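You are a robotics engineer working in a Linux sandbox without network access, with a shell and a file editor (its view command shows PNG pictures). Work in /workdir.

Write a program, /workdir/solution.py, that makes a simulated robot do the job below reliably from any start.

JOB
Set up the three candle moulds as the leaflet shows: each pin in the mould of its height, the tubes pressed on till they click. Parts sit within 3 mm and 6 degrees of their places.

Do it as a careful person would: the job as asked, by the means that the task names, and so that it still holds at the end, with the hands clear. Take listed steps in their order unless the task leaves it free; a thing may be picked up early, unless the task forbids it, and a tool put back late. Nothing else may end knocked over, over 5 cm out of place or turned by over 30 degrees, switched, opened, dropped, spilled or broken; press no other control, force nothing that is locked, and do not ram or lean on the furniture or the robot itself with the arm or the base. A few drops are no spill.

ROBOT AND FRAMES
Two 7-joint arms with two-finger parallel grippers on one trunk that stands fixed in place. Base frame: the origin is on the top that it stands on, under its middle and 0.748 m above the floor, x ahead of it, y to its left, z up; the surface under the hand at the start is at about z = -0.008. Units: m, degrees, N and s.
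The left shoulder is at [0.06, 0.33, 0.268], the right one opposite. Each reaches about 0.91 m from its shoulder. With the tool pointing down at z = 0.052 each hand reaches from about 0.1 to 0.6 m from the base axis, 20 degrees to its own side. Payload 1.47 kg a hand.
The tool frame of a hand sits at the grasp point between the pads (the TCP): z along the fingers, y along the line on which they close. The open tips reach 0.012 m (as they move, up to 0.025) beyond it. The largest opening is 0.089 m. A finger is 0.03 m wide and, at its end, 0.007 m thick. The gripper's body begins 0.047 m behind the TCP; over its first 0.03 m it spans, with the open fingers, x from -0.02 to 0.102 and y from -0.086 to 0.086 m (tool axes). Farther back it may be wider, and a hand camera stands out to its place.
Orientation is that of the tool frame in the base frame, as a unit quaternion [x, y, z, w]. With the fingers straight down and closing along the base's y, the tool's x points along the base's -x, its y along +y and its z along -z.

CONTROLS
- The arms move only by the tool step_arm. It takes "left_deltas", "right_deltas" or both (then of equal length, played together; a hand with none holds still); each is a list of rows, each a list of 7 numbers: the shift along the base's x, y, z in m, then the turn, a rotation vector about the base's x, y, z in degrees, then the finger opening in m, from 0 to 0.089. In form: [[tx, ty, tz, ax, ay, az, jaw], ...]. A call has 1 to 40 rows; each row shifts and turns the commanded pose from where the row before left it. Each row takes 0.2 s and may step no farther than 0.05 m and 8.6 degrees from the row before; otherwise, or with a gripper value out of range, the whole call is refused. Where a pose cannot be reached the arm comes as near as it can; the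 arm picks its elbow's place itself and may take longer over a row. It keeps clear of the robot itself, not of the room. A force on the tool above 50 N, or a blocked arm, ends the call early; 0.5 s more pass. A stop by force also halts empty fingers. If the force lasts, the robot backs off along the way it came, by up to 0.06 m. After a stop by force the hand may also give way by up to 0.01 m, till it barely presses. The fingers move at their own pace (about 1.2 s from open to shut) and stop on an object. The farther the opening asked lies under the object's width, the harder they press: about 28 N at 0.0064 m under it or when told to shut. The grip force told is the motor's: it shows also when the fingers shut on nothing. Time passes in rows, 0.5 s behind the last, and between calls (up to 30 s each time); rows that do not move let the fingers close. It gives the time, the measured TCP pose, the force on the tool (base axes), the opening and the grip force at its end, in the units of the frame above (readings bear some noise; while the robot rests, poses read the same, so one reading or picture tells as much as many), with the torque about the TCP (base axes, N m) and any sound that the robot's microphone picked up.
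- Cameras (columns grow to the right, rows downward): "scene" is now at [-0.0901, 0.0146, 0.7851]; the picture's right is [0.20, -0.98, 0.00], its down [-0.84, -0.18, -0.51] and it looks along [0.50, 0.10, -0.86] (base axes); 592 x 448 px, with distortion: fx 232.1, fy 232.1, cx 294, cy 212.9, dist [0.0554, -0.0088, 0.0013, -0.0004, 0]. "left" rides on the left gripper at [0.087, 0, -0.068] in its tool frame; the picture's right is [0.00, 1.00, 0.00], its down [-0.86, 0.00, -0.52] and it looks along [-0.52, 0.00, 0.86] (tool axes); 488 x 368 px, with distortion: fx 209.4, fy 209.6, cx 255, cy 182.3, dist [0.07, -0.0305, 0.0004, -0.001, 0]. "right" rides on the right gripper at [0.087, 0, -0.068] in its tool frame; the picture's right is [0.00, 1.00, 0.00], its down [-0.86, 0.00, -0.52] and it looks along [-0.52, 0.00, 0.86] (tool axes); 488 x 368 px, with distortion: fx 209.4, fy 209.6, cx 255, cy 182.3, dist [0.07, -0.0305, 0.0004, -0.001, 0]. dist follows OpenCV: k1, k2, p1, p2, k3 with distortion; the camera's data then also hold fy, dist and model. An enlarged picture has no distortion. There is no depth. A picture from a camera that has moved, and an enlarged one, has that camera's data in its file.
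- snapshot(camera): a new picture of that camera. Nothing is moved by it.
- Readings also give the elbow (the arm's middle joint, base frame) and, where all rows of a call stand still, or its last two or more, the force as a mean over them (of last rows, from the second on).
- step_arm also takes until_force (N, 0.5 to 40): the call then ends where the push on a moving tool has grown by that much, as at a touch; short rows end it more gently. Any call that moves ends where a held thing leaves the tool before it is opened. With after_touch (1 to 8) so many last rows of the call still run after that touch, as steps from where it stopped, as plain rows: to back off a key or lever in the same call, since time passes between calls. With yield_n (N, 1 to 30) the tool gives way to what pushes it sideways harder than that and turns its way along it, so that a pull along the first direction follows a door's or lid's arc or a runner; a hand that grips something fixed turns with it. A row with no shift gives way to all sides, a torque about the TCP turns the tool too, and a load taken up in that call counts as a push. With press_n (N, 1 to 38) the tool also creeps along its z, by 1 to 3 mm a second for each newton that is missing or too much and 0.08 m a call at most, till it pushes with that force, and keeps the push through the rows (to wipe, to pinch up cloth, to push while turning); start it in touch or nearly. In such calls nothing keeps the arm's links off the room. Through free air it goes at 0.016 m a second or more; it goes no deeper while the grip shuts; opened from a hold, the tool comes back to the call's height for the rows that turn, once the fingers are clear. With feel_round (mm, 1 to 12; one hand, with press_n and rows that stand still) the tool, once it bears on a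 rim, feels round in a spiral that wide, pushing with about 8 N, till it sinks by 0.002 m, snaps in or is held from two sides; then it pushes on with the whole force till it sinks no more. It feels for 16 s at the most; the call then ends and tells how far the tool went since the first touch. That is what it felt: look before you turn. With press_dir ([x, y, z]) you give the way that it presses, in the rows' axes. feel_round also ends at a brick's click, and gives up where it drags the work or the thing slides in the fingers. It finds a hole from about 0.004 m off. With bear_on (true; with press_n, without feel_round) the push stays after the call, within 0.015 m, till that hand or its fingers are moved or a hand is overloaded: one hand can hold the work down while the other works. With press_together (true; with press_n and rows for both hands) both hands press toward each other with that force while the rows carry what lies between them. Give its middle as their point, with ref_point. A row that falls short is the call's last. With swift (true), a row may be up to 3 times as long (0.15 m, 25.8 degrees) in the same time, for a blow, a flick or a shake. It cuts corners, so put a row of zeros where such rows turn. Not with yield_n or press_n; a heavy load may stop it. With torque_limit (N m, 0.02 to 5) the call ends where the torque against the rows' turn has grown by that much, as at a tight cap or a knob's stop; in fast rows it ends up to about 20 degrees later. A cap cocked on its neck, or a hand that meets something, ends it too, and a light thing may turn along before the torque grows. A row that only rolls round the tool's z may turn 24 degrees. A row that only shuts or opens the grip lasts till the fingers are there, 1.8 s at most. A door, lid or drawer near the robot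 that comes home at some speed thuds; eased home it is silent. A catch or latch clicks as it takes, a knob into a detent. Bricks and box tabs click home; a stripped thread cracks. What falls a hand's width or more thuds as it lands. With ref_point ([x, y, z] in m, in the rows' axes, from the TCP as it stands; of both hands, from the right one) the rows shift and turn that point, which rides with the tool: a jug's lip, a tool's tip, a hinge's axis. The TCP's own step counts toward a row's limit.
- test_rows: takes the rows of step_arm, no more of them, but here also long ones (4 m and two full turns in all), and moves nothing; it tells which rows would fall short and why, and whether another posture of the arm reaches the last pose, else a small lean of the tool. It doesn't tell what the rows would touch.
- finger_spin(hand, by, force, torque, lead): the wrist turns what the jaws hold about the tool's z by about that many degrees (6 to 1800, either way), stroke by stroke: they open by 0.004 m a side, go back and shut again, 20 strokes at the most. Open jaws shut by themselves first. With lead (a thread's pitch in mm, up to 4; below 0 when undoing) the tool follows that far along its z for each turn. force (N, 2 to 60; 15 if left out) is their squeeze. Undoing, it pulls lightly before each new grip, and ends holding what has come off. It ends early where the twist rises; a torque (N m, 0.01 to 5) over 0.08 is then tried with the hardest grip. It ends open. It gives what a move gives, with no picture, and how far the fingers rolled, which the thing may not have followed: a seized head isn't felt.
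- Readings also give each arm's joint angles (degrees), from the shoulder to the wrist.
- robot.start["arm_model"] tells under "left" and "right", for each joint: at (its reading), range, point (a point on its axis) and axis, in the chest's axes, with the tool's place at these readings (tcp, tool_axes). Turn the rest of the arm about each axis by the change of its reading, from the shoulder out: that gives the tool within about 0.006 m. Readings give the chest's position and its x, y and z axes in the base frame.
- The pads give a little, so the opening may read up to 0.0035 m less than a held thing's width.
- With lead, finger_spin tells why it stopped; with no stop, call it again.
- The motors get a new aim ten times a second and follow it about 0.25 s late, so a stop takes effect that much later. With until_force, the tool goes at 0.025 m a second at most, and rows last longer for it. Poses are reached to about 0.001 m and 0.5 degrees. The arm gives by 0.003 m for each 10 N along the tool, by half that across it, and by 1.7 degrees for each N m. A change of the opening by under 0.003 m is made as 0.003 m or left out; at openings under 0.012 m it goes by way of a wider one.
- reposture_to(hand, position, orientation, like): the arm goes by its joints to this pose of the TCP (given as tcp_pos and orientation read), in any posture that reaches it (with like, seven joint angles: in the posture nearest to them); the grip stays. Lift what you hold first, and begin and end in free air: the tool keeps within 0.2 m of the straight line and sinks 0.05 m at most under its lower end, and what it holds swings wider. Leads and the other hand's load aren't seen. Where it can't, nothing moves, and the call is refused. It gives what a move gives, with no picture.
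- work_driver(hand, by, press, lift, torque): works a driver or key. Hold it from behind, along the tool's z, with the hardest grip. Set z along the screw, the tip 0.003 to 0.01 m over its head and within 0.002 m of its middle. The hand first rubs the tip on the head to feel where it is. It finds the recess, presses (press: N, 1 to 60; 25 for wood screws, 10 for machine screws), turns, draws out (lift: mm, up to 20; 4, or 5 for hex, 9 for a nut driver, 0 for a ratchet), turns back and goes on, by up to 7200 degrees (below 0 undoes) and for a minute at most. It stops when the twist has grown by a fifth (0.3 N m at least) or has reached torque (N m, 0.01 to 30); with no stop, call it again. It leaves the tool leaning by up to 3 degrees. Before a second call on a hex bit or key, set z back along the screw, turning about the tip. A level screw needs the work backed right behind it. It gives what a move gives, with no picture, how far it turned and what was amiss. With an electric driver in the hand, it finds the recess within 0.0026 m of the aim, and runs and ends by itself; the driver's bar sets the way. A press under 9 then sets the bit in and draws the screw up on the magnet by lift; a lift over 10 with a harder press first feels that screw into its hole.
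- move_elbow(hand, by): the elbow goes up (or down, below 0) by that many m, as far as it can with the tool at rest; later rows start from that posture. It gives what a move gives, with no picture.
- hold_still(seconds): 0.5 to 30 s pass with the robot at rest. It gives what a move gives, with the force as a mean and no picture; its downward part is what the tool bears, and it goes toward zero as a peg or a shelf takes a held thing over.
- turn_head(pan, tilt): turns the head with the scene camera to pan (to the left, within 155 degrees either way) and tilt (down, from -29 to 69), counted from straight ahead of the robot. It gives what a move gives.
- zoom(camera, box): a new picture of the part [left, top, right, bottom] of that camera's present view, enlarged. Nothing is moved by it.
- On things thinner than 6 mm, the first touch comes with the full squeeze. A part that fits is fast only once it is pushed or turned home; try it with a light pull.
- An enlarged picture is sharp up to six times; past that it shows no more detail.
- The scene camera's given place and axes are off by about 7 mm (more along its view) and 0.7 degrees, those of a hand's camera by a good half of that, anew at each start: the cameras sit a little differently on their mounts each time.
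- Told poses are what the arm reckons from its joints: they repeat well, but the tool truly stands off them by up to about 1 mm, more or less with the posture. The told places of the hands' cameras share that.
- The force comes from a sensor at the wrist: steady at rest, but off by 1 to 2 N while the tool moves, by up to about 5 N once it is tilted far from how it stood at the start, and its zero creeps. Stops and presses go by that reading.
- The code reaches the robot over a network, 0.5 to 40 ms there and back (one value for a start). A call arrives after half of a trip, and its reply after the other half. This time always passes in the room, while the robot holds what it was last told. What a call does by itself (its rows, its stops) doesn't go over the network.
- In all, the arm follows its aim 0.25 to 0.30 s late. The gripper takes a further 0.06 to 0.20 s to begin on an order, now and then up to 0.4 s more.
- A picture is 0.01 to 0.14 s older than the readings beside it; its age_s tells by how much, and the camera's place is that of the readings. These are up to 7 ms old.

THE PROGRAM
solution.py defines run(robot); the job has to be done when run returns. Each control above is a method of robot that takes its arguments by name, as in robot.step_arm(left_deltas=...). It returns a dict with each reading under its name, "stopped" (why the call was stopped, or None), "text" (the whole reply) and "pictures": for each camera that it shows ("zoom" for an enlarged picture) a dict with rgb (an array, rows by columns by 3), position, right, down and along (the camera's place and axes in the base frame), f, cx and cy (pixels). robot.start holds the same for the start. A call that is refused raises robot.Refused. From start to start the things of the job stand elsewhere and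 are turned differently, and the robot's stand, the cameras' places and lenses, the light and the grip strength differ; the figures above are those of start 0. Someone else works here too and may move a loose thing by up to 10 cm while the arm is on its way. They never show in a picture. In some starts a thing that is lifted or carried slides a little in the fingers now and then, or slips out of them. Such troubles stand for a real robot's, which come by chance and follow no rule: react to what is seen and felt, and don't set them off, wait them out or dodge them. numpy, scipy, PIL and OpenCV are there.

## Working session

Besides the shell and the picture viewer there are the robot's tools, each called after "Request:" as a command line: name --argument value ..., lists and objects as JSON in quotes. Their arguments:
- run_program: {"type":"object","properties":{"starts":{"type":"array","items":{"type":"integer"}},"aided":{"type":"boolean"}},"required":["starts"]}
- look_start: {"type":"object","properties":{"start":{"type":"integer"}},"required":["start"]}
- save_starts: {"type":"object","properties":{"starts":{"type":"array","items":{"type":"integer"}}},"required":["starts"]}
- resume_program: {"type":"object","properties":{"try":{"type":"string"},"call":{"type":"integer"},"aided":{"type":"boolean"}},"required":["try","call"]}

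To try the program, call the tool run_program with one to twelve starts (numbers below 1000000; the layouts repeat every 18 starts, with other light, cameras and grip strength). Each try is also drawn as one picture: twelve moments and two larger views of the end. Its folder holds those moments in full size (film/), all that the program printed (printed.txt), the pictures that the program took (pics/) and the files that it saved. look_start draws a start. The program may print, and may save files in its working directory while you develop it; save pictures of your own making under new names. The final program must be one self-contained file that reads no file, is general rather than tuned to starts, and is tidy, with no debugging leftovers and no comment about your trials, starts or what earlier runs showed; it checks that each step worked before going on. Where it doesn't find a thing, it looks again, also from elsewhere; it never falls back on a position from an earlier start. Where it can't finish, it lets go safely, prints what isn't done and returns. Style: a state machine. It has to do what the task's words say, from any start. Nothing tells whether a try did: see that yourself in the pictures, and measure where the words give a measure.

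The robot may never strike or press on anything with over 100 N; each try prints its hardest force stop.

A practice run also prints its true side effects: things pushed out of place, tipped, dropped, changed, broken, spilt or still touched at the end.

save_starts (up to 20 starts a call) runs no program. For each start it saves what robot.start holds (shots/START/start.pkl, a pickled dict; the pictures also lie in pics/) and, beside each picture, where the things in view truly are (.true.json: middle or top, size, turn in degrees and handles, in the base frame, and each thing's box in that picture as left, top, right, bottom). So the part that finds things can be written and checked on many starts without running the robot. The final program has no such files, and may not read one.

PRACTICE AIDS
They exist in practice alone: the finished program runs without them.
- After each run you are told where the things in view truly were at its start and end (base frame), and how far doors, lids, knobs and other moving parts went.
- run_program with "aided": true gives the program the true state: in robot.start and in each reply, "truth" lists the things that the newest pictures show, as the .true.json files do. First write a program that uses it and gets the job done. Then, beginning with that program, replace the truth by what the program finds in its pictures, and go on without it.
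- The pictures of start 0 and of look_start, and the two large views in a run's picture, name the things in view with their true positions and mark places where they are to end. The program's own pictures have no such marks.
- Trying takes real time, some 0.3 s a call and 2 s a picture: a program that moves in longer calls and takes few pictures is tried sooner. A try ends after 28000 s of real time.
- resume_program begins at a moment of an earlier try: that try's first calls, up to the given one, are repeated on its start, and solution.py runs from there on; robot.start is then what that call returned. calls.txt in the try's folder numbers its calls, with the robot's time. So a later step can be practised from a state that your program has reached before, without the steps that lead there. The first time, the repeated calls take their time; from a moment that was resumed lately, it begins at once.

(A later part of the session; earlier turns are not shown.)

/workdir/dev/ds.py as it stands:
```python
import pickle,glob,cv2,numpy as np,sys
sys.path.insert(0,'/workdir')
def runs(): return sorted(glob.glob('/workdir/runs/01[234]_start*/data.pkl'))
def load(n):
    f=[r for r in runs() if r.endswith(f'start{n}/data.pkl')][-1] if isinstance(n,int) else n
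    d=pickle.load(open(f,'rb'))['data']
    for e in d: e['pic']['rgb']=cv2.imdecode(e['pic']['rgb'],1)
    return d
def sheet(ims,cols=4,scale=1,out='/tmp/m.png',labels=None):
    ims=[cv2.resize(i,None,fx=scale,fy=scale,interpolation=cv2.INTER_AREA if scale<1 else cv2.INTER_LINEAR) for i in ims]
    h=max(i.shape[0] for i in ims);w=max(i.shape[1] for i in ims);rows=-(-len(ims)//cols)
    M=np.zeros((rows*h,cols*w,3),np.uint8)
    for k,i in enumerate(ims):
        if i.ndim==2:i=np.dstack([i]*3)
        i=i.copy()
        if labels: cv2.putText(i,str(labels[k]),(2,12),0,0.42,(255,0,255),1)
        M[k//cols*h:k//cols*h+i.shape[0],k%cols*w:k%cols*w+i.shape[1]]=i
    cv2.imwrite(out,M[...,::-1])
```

```bash
cd /workdir && python3 - <<'E'
import pickle,json
s=pickle.load(open('shots/0/start.pkl','rb'))
for k,v in s.items():
    if k=='pictures':
        for c,p in v.items(): print(c,{a:(b if a!='rgb' else b.shape) for a,b in p.items()})
    elif k!='text': print(k,v)
t=json.load(open('shots/0/pics/000_scene.true.json'))
for x in (t if isinstance(t,list) else t.get('things',t)): print(x)
E
cat runs/007_start0/printed.txt | cut -c1-200 | head -70
```

```text
stopped None
time_s 0.0
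left_tcp_pos [0.4463, 0.1219, 0.2537]
left_orientation [0.0, 1.0, 0.0, 0.0]
left_wrist_force [0.0, 0.0, 0.0]
left_moment [0.0, 0.0, 0.0]
left_grip_width 0.0888
left_gripper_force 0.1
left_joint angles [41.2, -6.9, -12.3, 120.1, -1.6, 66.6, -150.4]
left_elbow [0.079, 0.3281, 0.565]
right_tcp_pos [0.484, -0.3856, 0.2681]
right_orientation [0.0, 1.0, -0.001, 0.0]
right_wrist_force [0.0, 0.0, 0.0]
right_moment [0.0, 0.0, 0.0]
right_grip_width 0.0888
right_gripper_force 0.0
right_joint angles [82.6, -45.2, -68.3, 117.4, -41.5, 84.8, -153.3]
right_elbow [0.0828, -0.5289, 0.4881]
chest position [-0.0, 0.0, 0.2681]
chest axes [[1.0, 0.0001, 0.0], [-0.0001, 1.0, 0.0], [0.0, 0.0, 1.0]]
head pan, tilt [11.8, 59.5]
scene {'position': array([-0.0901,  0.0146,  0.7851]), 'right': array([ 0.2047, -0.9788,  0.    ]), 'down': array([-0.8432, -0.1764, -0.5079]), 'along': array([ 0.4972,  0.104 , -0.8614]), 'f': 232.1, 'cx': 294.0, 'cy': 212.9, 'fy': 232.1, 'dist': array([ 0.0554, -0.0088,  0.0013, -0.0004,  0.    ]), 'model': 'radial', 'age_s': 0.036, 'rgb': (448, 592, 3)}
right {'position': array([ 0.3965, -0.3859,  0.3368]), 'right': array([ 2.e-03,  1.e+00, -7.e-04]), 'down': array([ 0.8563, -0.0014,  0.5164]), 'along': array([ 0.5164, -0.0016, -0.8563]), 'f': 209.4, 'cx': 255.0, 'cy': 182.3, 'fy': 209.6, 'dist': array([ 0.07  , -0.0305,  0.0004, -0.001 ,  0.    ]), 'model': 'radial', 'age_s': 0.037, 'rgb': (368, 488, 3)}
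left {'position': array([0.3593, 0.1206, 0.3222]), 'right': array([1.6e-03, 1.0e+00, 7.0e-04]), 'down': array([ 0.8564, -0.0017,  0.5165]), 'along': array([ 5.165e-01, -2.000e-04, -8.564e-01]), 'f': 209.4, 'cx': 255.0, 'cy': 182.3, 'fy': 209.6, 'dist': array([ 0.07  , -0.0305,  0.0004, -0.001 ,  0.    ]), 'model': 'radial', 'age_s': 0.043, 'rgb': (368, 488, 3)}
arm_model {'left': {'at': [41.17, -6.94, -12.31, 120.13, -1.62, 66.64, -150.41], 'range': [[-175.0, 175.0], [-116.0, 118.0], [-175.0, 175.0], [-3.0, 181.0], [-175.0, 175.0], [-95.0, 178.0], [-175.0, 175.0]], 'point': [[0.06, 0.33, 0.0], [0.06, 0.33, 0.0], [0.0334, 0.3533, 0.2909], [0.079, 0.3282, 0.2971], [0.3803, 0.1597, 0.2325], [0.3803, 0.1597, 0.2325], [0.4464, 0.1221, 0.1355]], 'axis': [[0.0, 0.0, -1.0], [0.6583, 0.7528, 0.0], [0.0909, -0.0795, -0.9927], [0.4839, 0.8747, -0.0258], [-0.7984, 0.4533, 0.3963], [0.4938, 0.8696, 0.0002], [-0.0003, -0.0001, 1.0]], 'slides': [False, False, False, False, False, False, False], 'tcp': [0.4464, 0.1222, -0.0143], 'tool_axes': [[-1.0, 0.0, -0.0003], [0.0, 1.0, 0.0001], [0.0003, 0.0001, -1.0]]}, 'right': {'at': [82.58, -45.21, -68.28, 117.38, -41.52, 84.8, -153.32], 'range': [[-175.0, 175.0], [-116.0, 118.0], [-175.0, 175.0], [-3.0, 181.0], [-175.0, 175.0], [-95.0, 178.0], [-175.0, 175.0]], 'point': [[0.06, -0.33, 0.0], [0.06, -0.33, 0.0], [0.0332, -0.5362, 0.2065], [0.0833, -0.5289, 0.2203], [0.4159, -0.4194, 0.247], [0.4159, -0.4194, 0.247], [0.4838, -0.3854, 0.15]], 'axis': [[0.0, 0.0, 1.0], [-0.9916, 0.1291, 0.0], [-0.0916, -0.7037, 0.7045], [-0.2825, 0.6968, 0.6593], [0.89, 0.4468, -0.0908], [-0.4487, 0.8937, -0.0012], [0.0003, -0.0011, -1.0]], 'slides': [False, False, False, False, False, False, False], 'tcp': [0.4839, -0.3856, 0.0002], 'tool_axes': [[-1.0, 0.0004, -0.0003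], [0.0004, 1.0, -0.0011], [0.0003, -0.0011, -1.0]]}}
{'name': 'mould plate', 'centre': [0.34, 0.156, -0.001], 'size': [0.273, 0.088, 0.016], 'yaw': 171.0, 'tilt': 0, 'foot_top_z': [-0.008, 0.007], 'box': [256, 185, 304, 248]}
{'name': 'small mould plug', 'centre': [0.39, 0.412, 0.006], 'size': [0.039, 0.039, 0.02], 'yaw': -95.0, 'tilt': 0, 'foot_top_z': [-0.005, 0.016], 'box': [219, 188, 228, 197]}
{'name': 'small centring cap', 'centre': [0.331, -0.256, 0.003], 'size': [0.041, 0.041, 0.014], 'yaw': -86.0, 'tilt': 0, 'foot_top_z': [-0.004, 0.009], 'box': [383, 229, 396, 241]}
{'name': 'medium mould plug', 'centre': [0.383, 0.337, 0.006], 'size': [0.045, 0.045, 0.02], 'yaw': -95.0, 'tilt': 0, 'foot_top_z': [-0.005, 0.016], 'box': [235, 192, 246, 202]}
{'name': 'medium centring cap', 'centre': [0.326, -0.18, 0.003], 'size': [0.046, 0.046, 0.014], 'yaw': -86.0, 'tilt': 0, 'foot_top_z': [-0.004, 0.009], 'box': [362, 226, 375, 239]}
{'name': 'large mould plug', 'centre': [0.396, 0.488, 0.006], 'size': [0.051, 0.051, 0.02], 'yaw': -95.0, 'tilt': 0, 'foot_top_z': [-0.005, 0.016], 'box': [200, 183, 213, 194]}
{'name': 'large centring cap', 'centre': [0.322, -0.103, 0.003], 'size': [0.052, 0.052, 0.014], 'yaw': -86.0, 'tilt': 0, 'foot_top_z': [-0.004, 0.009], 'box': [340, 223, 355, 236]}
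{'name': 'small mould tube', 'centre': [0.451, -0.326, 0.008], 'size': [0.033, 0.033, 0.049], 'yaw': -123.0, 'tilt': 90, 'foot_top_z': [-0.008, 0.025], 'box': [405, 202, 414, 218]}
{'name': 'medium mould tube', 'centre': [0.422, -0.097, 0.027], 'size': [0.039, 0.039, 0.063], 'yaw': -86.0, 'tilt': 0, 'foot_top_z': [-0.004, 0.059], 'box': [343, 195, 356, 212]}
{'name': 'large mould tube', 'centre': [0.404, -0.222, 0.018], 'size': [0.045, 0.045, 0.078], 'yaw': -45.0, 'tilt': 90, 'foot_top_z': [-0.004, 0.041], 'box': [369, 206, 395, 224]}
{'name': 'leaflet', 'centre': [0.613, 0.183, 0.124], 'size': [0.42, 0.193, 0.265], 'yaw': -92.0, 'tilt': 0, 'foot_top_z': [-0.008, 0.257], 'box': [237, 92, 350, 188]}
{'name': 'yellow t-shirt', 'centre': [0.629, -0.258, 0.025], 'corners': [[0.721, -0.208, -0.005], [0.587, -0.147, 0.0], [0.547, -0.327, 0.001], [0.695, -0.337, 0.006]], 'top_z': 0.108, 'own_corners': [[0.534, -0.295, -0.005], [0.626, -0.294, -0.007], [0.701, -0.327, -0.005], [0.59, -0.165, -0.007]], 'lies_open': 0.23, 'neck': [0.721, -0.213, 0.002], 'box': [363, 147, 414, 194]}
{'name': 'tube tray', 'centre': [0.377, -0.177, -0.003], 'size': [0.242, 0.231, 0.012], 'yaw': -86.0, 'tilt': 0, 'foot_top_z': [-0.008, 0.003], 'box': [334, 193, 404, 254]}
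{'name': 'plug tray', 'centre': [0.346, 0.416, 0.001], 'size': [0.244, 0.214, 0.019], 'yaw': -95.0, 'tilt': 0, 'foot_top_z': [-0.008, 0.011], 'box': [178, 175, 256, 233]}
3.0 left want [0.36 0.3  0.25] at [0.3597 0.3002 0.25  ] [0.708, -0.706, -0.003, 0.001] F [0.2, 0.0, 0.0] M [0.01, 0.02, 0.02] w 0.0888 0.1 [17.6, -35.0, -9.8, 144.0, -6.0, 71.0, -78.3] None {}
4.8 left want [0.383  0.337  0.0955] at [0.3828 0.3369 0.0948] [0.708, -0.706, -0.002, -0.001] F [0.2, 0.0, 0.1] M [0.01, 0.04, 0.02] w 0.0548 0.1 [15.9, -15.5, -18.0, 156.9, -8.0, 38.2, -85.1] None {
5.8 left want [0.383  0.337  0.0293] at [0.3826 0.3368 0.0291] [0.708, -0.706, -0.002, 0.0] F [0.0, 0.1, 0.5] M [-0.01, 0.01, 0.0] w 0.0548 0.0 [18.0, -1.7, -19.5, 159.0, -2.0, 22.8, -89.5] None {}
7.7 left want None at [0.3827 0.3367 0.0293] [0.708, -0.706, -0.002, -0.001] F [0.2, 0.0, 0.4] M [0.01, 0.03, 0.01] w 0.0324 12.1 [18.0, -1.8, -19.4, 159.1, -2.1, 22.7, -89.4] None {'left_mean force':
8.9 left want [0.383  0.337  0.1155] at [0.3827 0.337  0.1159] [0.708, -0.706, -0.001, -0.001] F [-0.1, 0.2, -0.8] M [-0.02, 0.0, 0.0] w 0.0324 11.8 [15.7, -19.0, -17.5, 155.6, -8.6, 43.0, -84.5] None
11.3 left want [0.34   0.156  0.1215] at [0.34   0.1561 0.121 ] [0.708, -0.706, -0.002, -0.001] F [0.2, 0.3, -0.2] M [-0.03, 0.04, 0.01] w 0.0324 12.3 [30.0, -17.4, 2.0, 153.9, 0.7, 43.7, -58.5] None 
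12.3 left want [0.34   0.156  0.0473] at [0.3403 0.1561 0.0474] [0.708, -0.706, -0.001, -0.001] F [0.0, 0.1, 0.0] M [0.0, 0.01, 0.01] w 0.0324 12.0 [29.7, -4.5, 2.2, 157.4, 0.1, 27.2, -58.1] None {}
13.9 left want [0.34   0.156  0.0453] at [0.3404 0.1559 0.0454] [0.708, -0.706, -0.002, -0.001] F [0.1, 0.1, -0.1] M [0.0, 0.01, 0.02] w 0.0324 11.6 [29.7, -3.9, 2.3, 157.3, 0.0, 26.7, -58.0] None {}
16.0 left want [0.34   0.156  0.0303] at [0.3411 0.1549 0.0366] [0.708, -0.706, -0.001, -0.001] F [0.9, 0.0, -1.0] M [-0.08, -0.05, 0.01] w 0.032 11.7 [29.6, -2.0, 2.4, 157.4, -0.1, 24.6, -57.8] stopp
17.2 left want None at [0.3397 0.1558 0.0365] [0.708, -0.706, -0.001, -0.001] F [0.1, 0.0, -0.1] M [0.0, 0.02, 0.02] w 0.0548 0.0 [29.6, -2.2, 2.4, 157.7, -0.1, 24.6, -57.8] None {'left_mean force': [
18.2 left want [0.34   0.156  0.0815] at [0.3399 0.156  0.0826] [0.708, -0.707, 0.0, -0.001] F [0.5, -0.2, 0.2] M [0.03, 0.07, 0.01] w 0.0548 0.0 [29.6, -11.4, 2.4, 156.4, 0.6, 34.9, -58.4] None {}
    TRUE mould plate [0.34, 0.156, -0.001] 171.0 0 [-0.008, 0.007]
    TRUE medium mould plug [0.341, 0.155, 0.013] -95.0 0 [0.003, 0.023]
    TRUE medium centring cap [0.326, -0.18, 0.003] -86.0 0 [-0.004, 0.009]
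    TRUE medium mould tube [0.422, -0.097, 0.027] -86.0 0 [-0.004, 0.059]
19.4 left want [0.34   0.156  0.2015] at [0.3402 0.1552 0.2026] [0.708, -0.707, 0.001, -0.001] F [0.2, 0.0, -0.2] M [0.0, 0.02, 0.01] w 0.0548 0.0 [29.7, -26.1, 2.1, 146.2, 0.9, 59.7, -58.7] None {}
22.6 left want [0.294 0.489 0.194] at [0.2948 0.4885 0.1944] [0.708, -0.707, 0.001, -0.002] F [0.2, 0.0, 0.0] M [0.0, 0.03, 0.01] w 0.0296 0.0 [4.8, -44.3, -34.7, 153.5, -25.5, 67.3, -101.1] None {}
24.6 left want [0.294 0.489 0.104] at [0.2945 0.4889 0.1049] [0.708, -0.707, 0.001, -0.002] F [0.2, 0.0, -0.1] M [0.01, 0.03, 0.01] w 0.0296 0.0 [5.2, -33.2, -43.3, 162.4, -30.7, 47.2, -101.0] None {}
25.4 left want [0.294 0.489 0.074] at [0.2939 0.4897 0.0746] [0.708, -0.706, 0.001, -0.001] F [0.3, 0.1, 0.1] M [-0.01, 0.04, 0.01] w 0.0296 0.1 [6.8, -26.5, -47.2, 164.1, -31.4, 38.9, -101.6] None {}
27.0 left want None at [0.2942 0.4887 0.0748] [0.708, -0.706, 0.001, -0.001] F [0.1, 0.0, 0.1] M [0.02, 0.02, 0.01] w 0.004 25.3 [6.8, -26.6, -47.0, 164.2, -31.4, 38.9, -101.5] None {'left_mean force'
28.4 left want [0.294 0.489 0.204] at [0.2935 0.489  0.2041] [0.708, -0.706, 0.0, 0.0] F [-0.2, -0.1, -0.2] M [0.03, -0.04, 0.0] w 0.004 24.8 [4.5, -44.8, -33.7, 152.3, -24.8, 69.2, -101.4] None {}
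30.8 left want [0.34   0.156  0.2015] at [0.3398 0.1554 0.202 ] [0.708, -0.706, 0.001, -0.001] F [0.2, 0.4, -0.3] M [-0.04, 0.02, 0.0] w 0.004 25.0 [28.9, -26.0, 2.9, 146.3, 1.4, 59.7, -59.1] None {}
32.0 left want [0.34   0.156  0.1105] at [0.3404 0.1557 0.1106] [0.708, -0.706, 0.001, -0.001] F [-0.3, 0.4, -0.2] M [-0.05, -0.06, 0.02] w 0.004 25.4 [28.8, -15.9, 3.3, 154.8, 1.3, 41.1, -58.9] None 
32.8 left want [0.34   0.156  0.1045] at [0.3401 0.1557 0.1055] [0.708, -0.706, 0.001, -0.001] F [0.3, 0.2, 0.0] M [-0.02, 0.04, 0.01] w 0.004 25.2 [28.8, -15.2, 3.3, 155.1, 1.3, 40.0, -58.9] None {}
    TRUE medium wick pin [0.34, 0.156, 0.066] -95.0 0 [0.026, 0.105]
35.5 left want [0.34   0.156  0.0775] at [0.3401 0.1556 0.0886] [0.708, -0.706, 0.001, -0.001] F [0.5, -0.1, 0.6] M [-0.01, 0.01, 0.01] w 0.004 25.5 [28.7, -12.4, 3.4, 156.1, 1.1, 36.2, -58.8] stopped
    TRUE mould plate [0.34, 0.156, -0.001] 171.0 0 [-0.008, 0.007]
    TRUE medium mould plug [0.341, 0.155, 0.013] -95.0 0 [0.002, 0.023]
    TRUE medium wick pin [0.34, 0.156, 0.049] -97.0 1 [0.009, 0.088]
    TRUE medium centring cap [0.326, -0.18, 0.003] -86.0 0 [-0.004, 0.009]
    TRUE medium mould tube [0.422, -0.097, 0.027] -86.0 0 [-0.004, 0.059]
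36.7 left want None at [0.3401 0.1556 0.0885] [0.708, -0.706, 0.001, -0.001] F [0.1, 0.0, 0.2] M [0.01, 0.02, 0.01] w 0.03 0.2 [28.7, -12.4, 3.4, 156.1, 1.1, 36.2, -58.8] None {'left_mean force': [0.2
37.7 left want [0.34   0.156  0.1515] at [0.3399 0.1554 0.1519] [0.708, -0.706, 0.002, -0.001] F [0.2, -0.2, -0.2] M [0.04, 0.02, 0.01] w 0.03 0.0 [28.8, -21.6, 3.2, 151.7, 1.4, 49.7, -59.1] None {}
    TRUE mould plate [0.34, 0.156, -0.001] 171.0 0 [-0.008, 0.007]
    TRUE medium mould plug [0.341, 0.155, 0.013] -95.0 0 [0.002, 0.023]
    TRUE medium wick pin [0.34, 0.156, 0.049] -97.0 1 [0.009, 0.088]
    TRUE medium centring cap [0.326, -0.18, 0.003] -86.0 0 [-0.004, 0.009]
    TRUE medium mould tube [0.422, -0.097, 0.027] -86.0 0 [-0.004, 0.059]
39.5 left want [0.33 0.35 0.25] at [0.3293 0.3505 0.2493] [0.708, -0.706, 0.002, 0.001] F [0.4, -0.1, 0.2] M [0.03, 0.06, 0.02] w 0.03 0.0 [15.3, -43.7, -15.6, 148.5, -11.0, 74.2, -83.0] None {}
42.6 right want [ 0.422 -0.097  0.246] at [ 0.4216 -0.0971  0.2467] [0.707, 0.707, 0.0, -0.001] F [0.1, -0.1, 0.1] M [0.02, 0.0, 0.0] w 0.0648 0.0 [81.8, -11.9, -45.9, 122.5, -9.2, 66.2, -49.7] None {
44.0 right want [ 0.422 -0.097  0.096] at [ 0.4222 -0.098   0.0968] [0.708, 0.706, -0.002, -0.001] F [-0.1, -0.2, 0.1] M [0.02, -0.02, 0.0] w 0.0648 0.1 [82.5, 7.0, -50.0, 135.3, 8.3, 40.7, -63.5] Non
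45.0 right want [ 0.422 -0.097  0.059] at [ 0.4217 -0.0977  0.0595] [0.707, 0.707, 0.0, 0.001] F [-0.1, -0.3, -0.1] M [0.03, -0.03, 0.01] w 0.0648 0.0 [79.3, 13.6, -45.7, 136.6, 16.8, 35.0, -69.5] Non
47.2 right want None at [ 0.4217 -0.0977  0.0596] [0.707, 0.707, 0.0, 0.001] F [-0.1, -0.3, 0.0] M [0.03, -0.03, 0.01] w 0.0388 26.8 [79.3, 13.6, -45.7, 136.6, 16.8, 35.0, -69.5] None {'left_mean forc
48.6 right want [ 0.422 -0.097  0.196] at [ 0.4217 -0.0977  0.1967] [0.707, 0.707, 0.0, 0.001] F [-0.1, -0.2, -0.3] M [0.03, -0.01, 0.02] w 0.0388 26.6 [85.0, -8.8, -50.5, 128.4, -8.3, 57.5, -50.7] No
50.6 right want [0.34   0.156  0.2015] at [0.34   0.1554 0.2023] [0.708, 0.707, 0.0, 0.001] F [0.0, -0.4, -0.5] M [0.06, -0.01, 0.0] w 0.0388 27.1 [92.8, 22.7, -38.6, 97.1, 15.1, 65.7, -39.9] None {}
51.8 right want [0.34   0.156  0.0945] at [0.3402 0.1552 0.0947] [0.708, 0.707, 0.001, 0.002] F [-0.4, -0.4, -0.5] M [0.04, -0.06, 0.0] w 0.0388 27.5 [91.0, 30.9, -35.4, 104.5, 22.1, 51.6, -44.4] None
52.6 right want [0.34   0.156  0.0885] at [0.3395 0.155  0.0891] [0.707, 0.707, 0.0, 0.001] F [0.0, -0.1, -0.6] M [0.03, -0.01, 0.01] w 0.0388 26.8 [90.8, 31.4, -35.0, 104.7, 22.3, 51.0, -44.6] None {
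    TRUE mould plate [0.34, 0.156, -0.001] 171.0 0 [-0.008, 0.007]
    TRUE medium mould plug [0.341, 0.155, 0.013] -95.0 0 [0.002, 0.023]
    TRUE medium wick pin [0.34, 0.156, 0.049] -97.0 1 [0.009, 0.088]
    TRUE medium centring cap [0.326, -0.18, 0.003] -86.0 0 [-0.004, 0.009]
    TRUE medium mould tube [0.339, 0.156, 0.057] -86.0 0 [0.025, 0.089]
53.8 right want None at [0.3395 0.1551 0.0869] [0.707, 0.707, 0.0, 0.001] F [0.0, -0.3, -0.5] M [0.03, -0.01, 0.01] w 0.0388 27.2 [90.7, 31.5, -34.8, 104.8, 22.5, 50.7, -44.6] None {'left_mean force':
55.0 right want None at [0.3395 0.1551 0.0848] [0.707, 0.707, 0.0, 0.001] F [0.0, -0.4, -0.5] M [0.05, 0.01, 0.02] w 0.0388 27.3 [90.6, 31.7, -34.7, 104.9, 22.6, 50.5, -44.7] None {'left_mean force': 
56.2 right want None at [0.3398 0.1551 0.0828] [0.708, 0.707, 0.001, 0.002] F [1.1, -0.2, -0.3] M [0.04, -0.06, 0.01] w 0.0388 27.1 [90.5, 31.9, -34.6, 105.0, 22.6, 50.1, -44.7] None {'left_mean force
57.4 right want None at [0.34   0.155  0.0805] [0.707, 0.707, 0.001, 0.002] F [0.5, -0.2, -0.3] M [0.01, -0.08, 0.01] w 0.0388 27.6 [90.4, 32.2, -34.4, 105.0, 22.8, 49.9, -44.9] None {'left_mean force
58.6 right want None at [0.3397 0.155  0.0794] [0.707, 0.707, 0.001, 0.002] F [0.2, -0.2, -0.4] M [0.05, -0.07, 0.02] w 0.0388 27.8 [90.3, 32.3, -34.3, 105.0, 22.9, 49.8, -45.0] None {'left_mean force
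59.8 right want None at [0.34   0.1549 0.0771] [0.707, 0.707, 0.001, 0.002] F [0.2, -0.4, -0.3] M [0.06, -0.03, 0.01] w 0.0388 26.9 [90.1, 32.5, -34.1, 105.1, 23.1, 49.5, -45.0] None {'left_mean force
61.0 right want None at [0.34   0.1549 0.0748] [0.707, 0.707, 0.001, 0.002] F [0.0, -0.4, -0.3] M [0.03, -0.03, 0.01] w 0.0388 27.1 [90.0, 32.7, -34.0, 105.1, 23.2, 49.3, -45.1] None {'left_mean force
62.2 right want None at [0.3403 0.1552 0.0744] [0.708, 0.707, 0.001, 0.002] F [-0.7, -1.3, 2.7] M [-0.01, -0.04, 0.0] w 0.0388 26.9 [89.9, 32.8, -33.9, 105.0, 23.2, 49.3, -45.1] None {'left_mean force
63.4 right want None at [0.3403 0.1553 0.0744] [0.708, 0.707, 0.001, 0.002] F [-0.6, -1.9, 5.2] M [-0.08, -0.05, 0.0] w 0.0388 27.1 [90.0, 32.8, -33.9, 105.0, 23.2, 49.2, -45.0] None {'left_mean force
64.5 right want None at [0.3405 0.1559 0.0741] [0.708, 0.707, 0.001, 0.002] F [-1.1, -2.2, 7.7] M [-0.1, 0.03, -0.01] w 0.0388 27.7 [89.8, 32.9, -33.8, 104.9, 23.3, 49.2, -45.1] None {'left_mean force
65.7 right want None at [0.3406 0.1565 0.0734] [0.708, 0.707, 0.001, 0.0] F [-2.0, -2.8, 10.6] M [-0.08, 0.09, -0.02] w 0.0388 27.8 [89.6, 33.0, -33.6, 104.9, 23.4, 49.1, -45.2] None {'left_mean force
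66.9 right want None at [0.3409 0.1567 0.0733] [0.708, 0.707, 0.001, 0.0] F [-2.9, -3.8, 13.1] M [-0.11, 0.11, -0.03] w 0.0388 27.1 [89.5, 33.0, -33.5, 104.8, 23.5, 49.1, -45.3] None {'left_mean force
time_s: 66.9
left_tcp_pos: [0.3294, 0.3501, 0.2498]
left_orientation: [0.708, -0.706, 0.001, -0.001]
left_wrist_force: [0.3, -0.1, 0.0]
left_mean force: [0.21, -0.1, 0.03]
left_moment: [0.03, 0.05, 0.01]
```

```bash
cd /workdir && tail -32 runs/008_start0/solution.py && cat runs/008_start0/printed.txt | cut -c1-230 | head -48; grep -v EVENT runs/013_start40/log.txt | cut -c1-260 | head -30
```

```text
        pic=s.robot.start['pictures'].get(s.n) or dict(f=209.4,fy=209.6,cx=255,cy=182.3,dist=np.array([0.07,-0.03,0,0,0]))
        c=s.p+s.R@[0.087,0,-0.068]; Rc=s.R@np.array([[0,1,0],[-0.8564,0,-0.5165],[-0.5165,0,0.8564]]).T
        q=(np.array(P)-c)@Rc
        K=np.array([[pic['f'],0,pic['cx']],[0,pic['fy'],pic['cy']],[0,0,1]])
        u=cv2.projectPoints(q[None],np.zeros(3),np.zeros(3),K,pic['dist'])[0].ravel()
        h=max(size/q[2]*pic['f'],61)/2; w=h*488/368
        b=[max(0,u[0]-w),max(0,u[1]-h),min(487,u[0]+w),min(367,u[1]+h)]
        r=s.robot.zoom(camera=s.n,box=[float(x) for x in b]); return r
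def truth(r):
    t=r['truth']
    if isinstance(t,dict): t=t['things']
    return {x['name']:x for x in t}

def tip(w): return 0.012+np.sqrt(0.055**2-(w/2-0.009)**2)-0.042039
def show(r,*names):
    for n,t in truth(r).items():
        if any(k in n for k in names): print('    TRUE',n,t['centre'],t['yaw'],t['tilt'],t['foot_top_z'])
def run(robot):
    L=Hand(robot,'left');R=Hand(robot,'right');R.jaw=0
    Z=np.array([0,0,1.]);G=np.array([0.34,0.156,0.0015])
    print(robot.test_rows(right_deltas=[[0,0,0.1,0,0,0,0],[0.5,0,0,0,0,0,0]]))
    R.go(R.p-Z*0.02,step=0.002,until_force=4)
    R.grip(0.06);R.go(R.p+Z*0.04);R.sync();R.grip(0.031)
    show(R.zoom(G+Z*0.04,0.1),'medium mould')
    R.go(R.p-Z*0.025,step=0.002,until_force=3)
    for k in range(18):
        r=R.step([[0,0,-0.002,0,0,0,R.jaw],[0]*6+[R.jaw],[0]*6+[R.jaw]])
        if k%4==3:show(R.zoom(G+Z*0.04,0.1),'medium mould')
        if r['right_wrist_force'][2]>42:break
    show(R.zoom(G+Z*0.04,0.1),'medium mould')
    R.go(R.p+Z*0.05);R.sync();R.grip(0.06);R.go([0.341,0.156,0.072]);R.grip(0);R.go(R.p+Z*0.03,step=0.003,until_force=10)
    show(R.zoom(G+Z*0.04,0.1),'medium mould','plate')
{'stopped': None, 'text': 'right hand would fall short: row 2 (row 2: the arm is stretched; short by 0.27 m and 0.0 degrees; no clear posture reaches the last pose from here)', 'right hand would fall short': 'row 2 (row 2: the arm
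55.4 right want [0.3392 0.1554 0.069 ] at [0.3402 0.1551 0.0744] F [0.0, -0.5, 0.5] M [0.02, 0.0, 0.0] w 0.0388 27.4 stopped in row 11 (right hand): the force on the tool changed by as mu {}
56.5 right want None at [0.3394 0.1549 0.0745] F [-0.3, -0.2, -0.1] M [0.03, -0.05, 0.01] w 0.0596 0.0  {}
57.5 right want [0.3392 0.1554 0.1144] at [0.3399 0.1546 0.1143] F [-0.2, -0.3, 0.0] M [0.03, -0.04, 0.0] w 0.0596 0.2  {}
58.9 right want None at [0.34   0.1548 0.1146] F [-0.1, -0.3, -0.1] M [0.05, -0.03, 0.0] w 0.0308 0.1  {}
    TRUE medium mould plug [0.341, 0.155, 0.013] -95.0 0 [0.002, 0.023]
    TRUE medium mould tube [0.34, 0.156, 0.042] -86.0 0 [0.011, 0.074]
61.7 right want [0.3399 0.1546 0.0893] at [0.3397 0.1556 0.0986] F [-0.2, -0.4, 0.4] M [0.06, -0.05, 0.02] w 0.0308 0.2 stopped in row 11 (right hand): the force on the tool changed by as mu {}
62.9 right want None at [0.3399 0.1558 0.0986] F [-0.8, -1.1, 3.5] M [0.0, -0.02, 0.01] w 0.0308 0.4  {}
64.1 right want None at [0.34   0.1561 0.0984] F [-0.6, -1.6, 6.2] M [0.0, -0.02, 0.01] w 0.0308 0.3  {}
65.3 right want None at [0.3402 0.1565 0.0981] F [-1.1, -1.1, 8.7] M [0.0, 0.02, 0.0] w 0.0308 0.5  {}
66.5 right want None at [0.3405 0.1569 0.0975] F [-1.5, -1.6, 10.5] M [-0.05, 0.07, 0.0] w 0.0312 0.9  {}
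    TRUE medium mould plug [0.341, 0.156, 0.012] -95.0 1 [0.001, 0.023]
    TRUE medium mould tube [0.341, 0.157, 0.041] -86.0 1 [0.009, 0.074]
67.7 right want None at [0.3409 0.1574 0.0973] F [-2.9, -3.3, 14.9] M [-0.11, 0.15, 0.01] w 0.0316 2.1  {}
68.9 right want None at [0.3408 0.1569 0.0967] F [-3.1, -3.8, 17.6] M [-0.12, 0.15, 0.0] w 0.0316 2.4  {}
70.9 right want None at [0.3406 0.1575 0.0968] F [-3.1, -3.5, 18.1] M [-0.2, 0.23, 0.01] w 0.0288 0.1  {}
72.7 right want None at [0.3403 0.1569 0.0958] F [-5.4, -6.6, 23.3] M [-0.28, 0.27, -0.04] w 0.0288 3.9  {'heard': 'snap'}
    TRUE medium mould plug [0.341, 0.156, 0.011] -96.0 1 [0.001, 0.022]
    TRUE medium mould tube [0.341, 0.157, 0.04] -87.0 1 [0.008, 0.072]
74.0 right want None at [0.3401 0.1574 0.0957] F [-6.6, -7.2, 26.1] M [-0.33, 0.38, -0.03] w 0.0288 4.8  {}
75.1 right want None at [0.3402 0.1575 0.0956] F [-7.3, -9.0, 30.4] M [-0.38, 0.46, -0.02] w 0.0292 4.9  {}
76.3 right want None at [0.3403 0.1577 0.0956] F [-8.0, -10.6, 33.4] M [-0.44, 0.53, -0.03] w 0.0296 5.9  {}
77.5 right want None at [0.3405 0.1579 0.0955] F [-9.2, -12.1, 36.8] M [-0.5, 0.6, -0.03] w 0.03 7.2  {}
    TRUE medium mould plug [0.34, 0.156, 0.011] -96.0 1 [0.001, 0.022]
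    TRUE medium mould tube [0.341, 0.157, 0.04] -87.0 1 [0.007, 0.072]
78.8 right want None at [0.3406 0.1578 0.0954] F [-10.1, -12.4, 40.0] M [-0.52, 0.68, -0.02] w 0.03 7.7  {}
80.5 right want None at [0.3404 0.1588 0.0944] F [-10.7, -12.8, 41.1] M [-0.6, 0.63, -0.06] w 0.0324 9.5  {}
82.3 right want None at [0.3406 0.1589 0.0943] F [-10.9, -12.6, 43.4] M [-0.6, 0.66, -0.02] w 0.0328 10.5  {}
    TRUE medium mould plug [0.34, 0.156, 0.011] -96.0 1 [0.0, 0.022]
    TRUE medium mould tube [0.341, 0.157, 0.04] -88.0 1 [0.007, 0.072]
83.4 right want [0.3399 0.1546 0.1186] at [0.3398 0.1552 0.1181] F [-0.3, -0.1, 0.0] M [0.02, -0.05, 0.01] w 0.0392 1.2 stopped in row 2 (right hand): the held thing left the tool; the comma {}
84.8 right want None at [0.3398 0.1552 0.118 ] F [-0.2, -0.2, -0.1] M [0.03, -0.02, 0.0] w 0.06 0.1  {}
86.5 right want [0.341 0.156 0.072] at [0.3408 0.1562 0.0728] F [-0.2, -0.4, -0.1] M [0.05, -0.02, 0.01] w 0.06 0.1  {}
89.3 right want None at [0.3407 0.1559 0.0728] F [-0.6, 0.8, 1.6] M [0.08, -0.02, 0.03] w 0.0388 26.8  {}
91.9 right want [0.341 0.156 0.102] at [0.3412 0.1557 0.1016] F [0.0, -0.3, -1.0] M [0.04, -0.01, 0.01] w 0.0388 26.2  {}
    TRUE mould plate [0.34, 0.156, -0.001] 171.0 0 [-0.008, 0.007]
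    TRUE medium mould plug [0.34, 0.155, 0.032] -93.0 1 [0.021, 0.042]
    TRUE medium mould tube [0.341, 0.156, 0.06] -85.0 1 [0.028, 0.092]
0.8 left go [0.347 0.138 0.33 ] err [-0.3  0.4 -0.2] [ 0.  -0.1 -0. ] q [44.4, -26.5, -8.3, 125.2, -3.8, 81.0, -142.3] F [-0.4, 0.2, -0.2] w 0.0888  {}
1.9 right go [ 0.469 -0.308  0.33 ] err [-0.1 -0.8  0.3] [ 0.1 -0.1  0. ] q [83.9, -37.2, -59.6, 112.3, -31.4, 88.8, -149.0] F [0.4, -0.3, 0.3] w 0.0888  {}
3.9 left jump [  6. -37.   0. 133.  -0.  84. -84.] [0.35 0.3  0.33] err [-0.2  0.6 -0.2] [-0.2 -0.1  0.2] q [7.0, -36.8, -1.0, 132.6, -0.4, 84.1, -83.7] F [0.0, 0.2, -0.2] w 0.0888  {}
6.2 right jump [  6. -37.  -0. 133.   0.  84. -84.] [ 0.35 -0.3   0.33] err [-0.4 -0.1 -0.1] [-0.1 -0.1  0. ] q [6.9, -36.9, -0.7, 132.6, -0.5, 84.1, -83.6] F [-0.1, -0.2, 0.3] w 0.0888  {}
7.1 left jump [ 11. -39.   5. 135.  -8.  87. -74.] [0.33  0.292 0.322] err [-0.2  0.2 -0.3] [ 0.3 -0.2 -0. ] q [10.2, -38.8, 5.7, 135.2, -8.4, 86.4, -74.6] F [-0.4, 0.2, -0.6] w 0.0888  {}
9.5 left jump [ -60.    7.    2.  104.   21.  104. -149.] [0.33  0.589 0.272] err [ 0.1 -0.   0.1] [ 0.  -0.   0.1] q [-59.2, 7.4, 1.2, 103.6, 20.9, 104.4, -149.2] F [-0.1, -1.4, 0.6] w 0.0888  {}
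13.0 left jump [ -8. -11.   0. 111.  -2.  91.  -8.] [0.428 0.39  0.322] err [ 0.2 -0.7  0.2] [ 0.1 -0.1 -0. ] q [-10.5, -10.6, 2.3, 111.0, -1.4, 91.2, -8.2] F [-0.3, 0.0, -0.3] w 0.0888  {}
15.3 right jump [ 38. -19.   2. 119.  -8.  87. -49.] [ 0.35  -0.132  0.322] err [-0.5 -0.5 -0.2] [ 0.2  0.2 -0.1] q [36.5, -18.7, 3.3, 119.5, -7.9, 87.0, -49.4] F [0.1, -0.3, -0.1] w 0.0888  {}
18.6 right jump [ -38.  -14.   -4.  128.   28.   95. -137.] [ 0.35  -0.429  0.272] err [0.1 0.3 0.5] [0.2 0.  0.2] q [-36.4, -14.2, -5.4, 128.4, 28.3, 95.0, -136.5] F [0.0, -0.1, -0.3] w 0.0888  {}
22.3 right jump [ 13.  -5.  -0. 106.   3.  91.  13.] [ 0.448 -0.23   0.322] err [-0.1  0.2  0.3] [ 0.1 -0.1  0.2] q [4.4, -5.5, 7.9, 105.8, 3.3, 91.3, 11.8] F [0.0, -0.5, 0.2] w 0.0888  {}
24.4 left jump [ 58.  -4.   0. 105.  -6.  90. -31.] [ 0.3   -0.008  0.322] err [-0.4  0.  -0.1] [ 0.   0.  -0.1] q [53.9, -4.1, 4.3, 104.7, -6.0, 89.6, -31.3] F [-0.7, -0.1, -0.7] w 0.0888  {}
26.8 left jump [  -7.  -43.  -16.  151.   28.   85. -113.] [0.3   0.289 0.272] err [-0.3  0.1 -0.6] [ 0.1 -0.1  0.1] q [-6.8, -43.1, -15.6, 151.2, 28.4, 84.9, -113.2] F [-0.2, -1.3, 0.1] w 0.0888  {}
30.4 left jump [ 32.  -4.  -0. 105.   6.  90.  31.] [0.398 0.09  0.322] err [-0.1 -0.7  0.2] [-0.1  0.   0. ] q [28.3, -4.1, 3.3, 104.7, 6.6, 89.6, 30.9] F [-0.6, 0.1, 0.3] w 0.0888  {}
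34.5 left jump [  28.  -38.    0.  147.   -0.   72. -140.] [0.312 0.196 0.25 ] err [ 0.4  0.2 -0.6] [-0.1 -0.  -0.2] q [29.2, -38.2, -1.0, 146.6, -0.6, 71.6, -139.7] F [-0.2, 0.0, -0.2] w 0.0888  {}
35.8 left jump [  30.  -29.    0.  166.   -1.   42. -137.] [0.295 0.192 0.103] err [-0.3  0.1 -0.5] [ 0.2  0.1 -0.2] q [30.7, -28.5, 0.2, 166.3, -1.0, 41.7, -136.6] F [-0.2, 0.0, -0.3] w 0.0888  {}
38.0 left jump [ 28. -19.   1. 165.  -1.  35. -68.] [0.312 0.194 0.078] err [ 0.3 -0.2  0.2] [ 0.1  0.1 -0.1] q [28.1, -19.2, 0.8, 164.4, -1.2, 35.3, -68.2] F [-0.2, 0.1, -0.1] w 0.0888  {}
40.1 left jump [ 28. -20.   0. 153.  -0.  48.   0.] [0.346 0.178 0.137] err [ 0.4 -0.3  0.3] [ 0.1 -0.2 -0.1] q [27.0, -20.1, 1.1, 152.9, 0.4, 48.0, -0.3] F [-0.4, -0.1, -0.5] w 0.0888  {}
NOIK [0.29553609 0.20476115 0.12199623]
42.2 left jump [ 28. -19.  -1. 165.   1.  35.  68.] [0.313 0.197 0.078] err [-0.4  0.1  0.1] [-0.2  0.2  0.1] q [27.8, -19.4, -0.7, 164.6, 1.5, 35.3, 68.0] F [0.2, 0.0, -0.4] w 0.0888  {}
44.3 left jump [ 26. -29.  -0. 166.   1.  42. 137.] [0.305 0.213 0.103] err [-0.1 -0.3  0.3] [-0.  -0.2 -0.2] q [23.6, -29.0, 2.0, 166.6, 2.3, 41.4, 135.5] F [0.0, -0.2, -0.7] w 0.0888  {}
45.5 left go [0.305 0.213 0.223] err [-0.2 -0.1  0.6] [-0.1 -0.3 -0.2] q [23.6, -41.8, 1.3, 153.1, 1.6, 67.6, 135.8] F [-0.1, -0.1, -0.4] w 0.0888  {}
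50.9 left jump [ -10.  -41.    0.  148.   -0.   73. -100.] [0.33 0.38 0.25] err [0.3 0.4 0. ] [ 0.2  0.  -0. ] q [-10.3, -40.7, 0.0, 148.0, -0.2, 72.7, -100.3] F [-0.2, -0.1, -0.2] w 0.0888  {}
54.1 right jump [ 64.  22.  -0.  85.  -0.  73. 140.] [0.312 0.196 0.25 ] err [-0.3  0.6 -0.1] [-0.   0.2 -0.1] q [62.6, 21.8, 2.3, 84.8, -0.8, 73.5, 140.6] F [-0.1, 0.0, 0.0] w 0.0888  {}
55.4 right jump [ 63.  26.   0. 103.   1.  50. 138.] [0.316 0.179 0.103] err [0.8 0.6 0.4] [ 0.2 -0.1 -0. ] q [61.1, 26.4, 2.2, 103.1, -0.4, 49.6, 138.9] F [0.2, -0.4, -0.1] w 0.0888  {}
57.5 right jump [63. 32.  1. 99.  1. 50. 69.] [0.314 0.196 0.078] err [-0.   0.3  0.4] [-0.1 -0.1  0.1] q [62.9, 31.9, 1.3, 98.7, 0.1, 49.8, 69.4] F [-0.1, -0.3, -0.3] w 0.0888  {}
REFUSED [0.3288561  0.23117707 0.13706026] [64. 35. -0. 83. -0. 63. -0.] it found no way there; nothing moved
59.7 right jump [ 64.  15.   0. 125.   0.  19.  -0.] [0.304 0.179 0.122] err [0.2 0.9 0.7] [-0.  -0.   0.3] q [61.8, 14.9, 2.6, 125.0, -1.8, 19.1, 1.1] F [-0.4, -0.1, 0.0] w 0.0888  {}
61.8 right jump [ 65.  32.  -1.  99.  -1.  50. -69.] [0.311 0.197 0.078] err [ 0.4  0.7 -0.3] [0.2 0.  0.1] q [66.3, 31.9, -1.7, 98.8, 0.1, 49.5, -69.7] F [0.0, -0.3, 0.3] w 0.0888  {}
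64.0 right jump [  66.   26.   -0.  103.   -1.   50. -138.] [0.296 0.189 0.103] err [0.3 0.5 0.1] [0.1 0.1 0.2] q [63.3, 26.4, 2.7, 103.1, -2.3, 49.7, -137.4] F [0.0, 0.0, 0.1] w 0.0888  {}
65.1 right go [0.296 0.189 0.223] err [ 0.2 -0.  -0.4] [-0.   0.2 -0. ] q [61.8, 18.9, 4.7, 93.7, -2.2, 66.7, -137.4] F [-0.2, -0.5, -0.5] w 0.0888  {}
```

```bash
cd /workdir && python3 - <<'E'
exec(open('/workdir/dev/v1.py').read())
d=load(40)
tags=[e['tag'] for e in d]
print(tags)
sel=[e for e in d if any(k in e['tag'] for k in('medium mould plug','medium wick','medium mould tube','large centring'))]
sheet([e['pic']['rgb'] for e in sel],4,0.8,labels=[e['tag'] for e in sel])
print(sel[0]['pic']['rgb'].shape)
E
```

```text
['survey left', 'survey left', 'survey left', 'survey right', 'survey right', 'survey right', 'survey mid', 'survey mid', 'survey mid', 'calib', 'calib', 'calib', 'calib', 'calib', 'calib', 'calib', 'calib', 'calib', 'calib', 'high small mould plug', 'pre small mould plug', 'grip small mould plug', 'held small mould plug', 'high medium mould plug', 'pre medium mould plug', 'grip medium mould plug', 'held medium mould plug', 'high large mould plug', 'pre large mould plug', 'grip large mould plug', 'held large mould plug', 'high short wick pin', 'pre short wick pin', 'grip short wick pin', 'held short wick pin', 'high medium wick pin', 'pre medium wick pin', 'grip medium wick pin', 'held medium wick pin', 'high long wick pin', 'pre long wick pin', 'grip long wick pin', 'held long wick pin', 'high small mould tube', 'high medium mould tube', 'pre medium mould tube', 'grip medium mould tube', 'held medium mould tube', 'high large mould tube', 'high large centring cap', 'pre large centring cap', 'grip large centring cap', 'held large centring cap']
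(372, 488, 3)
```

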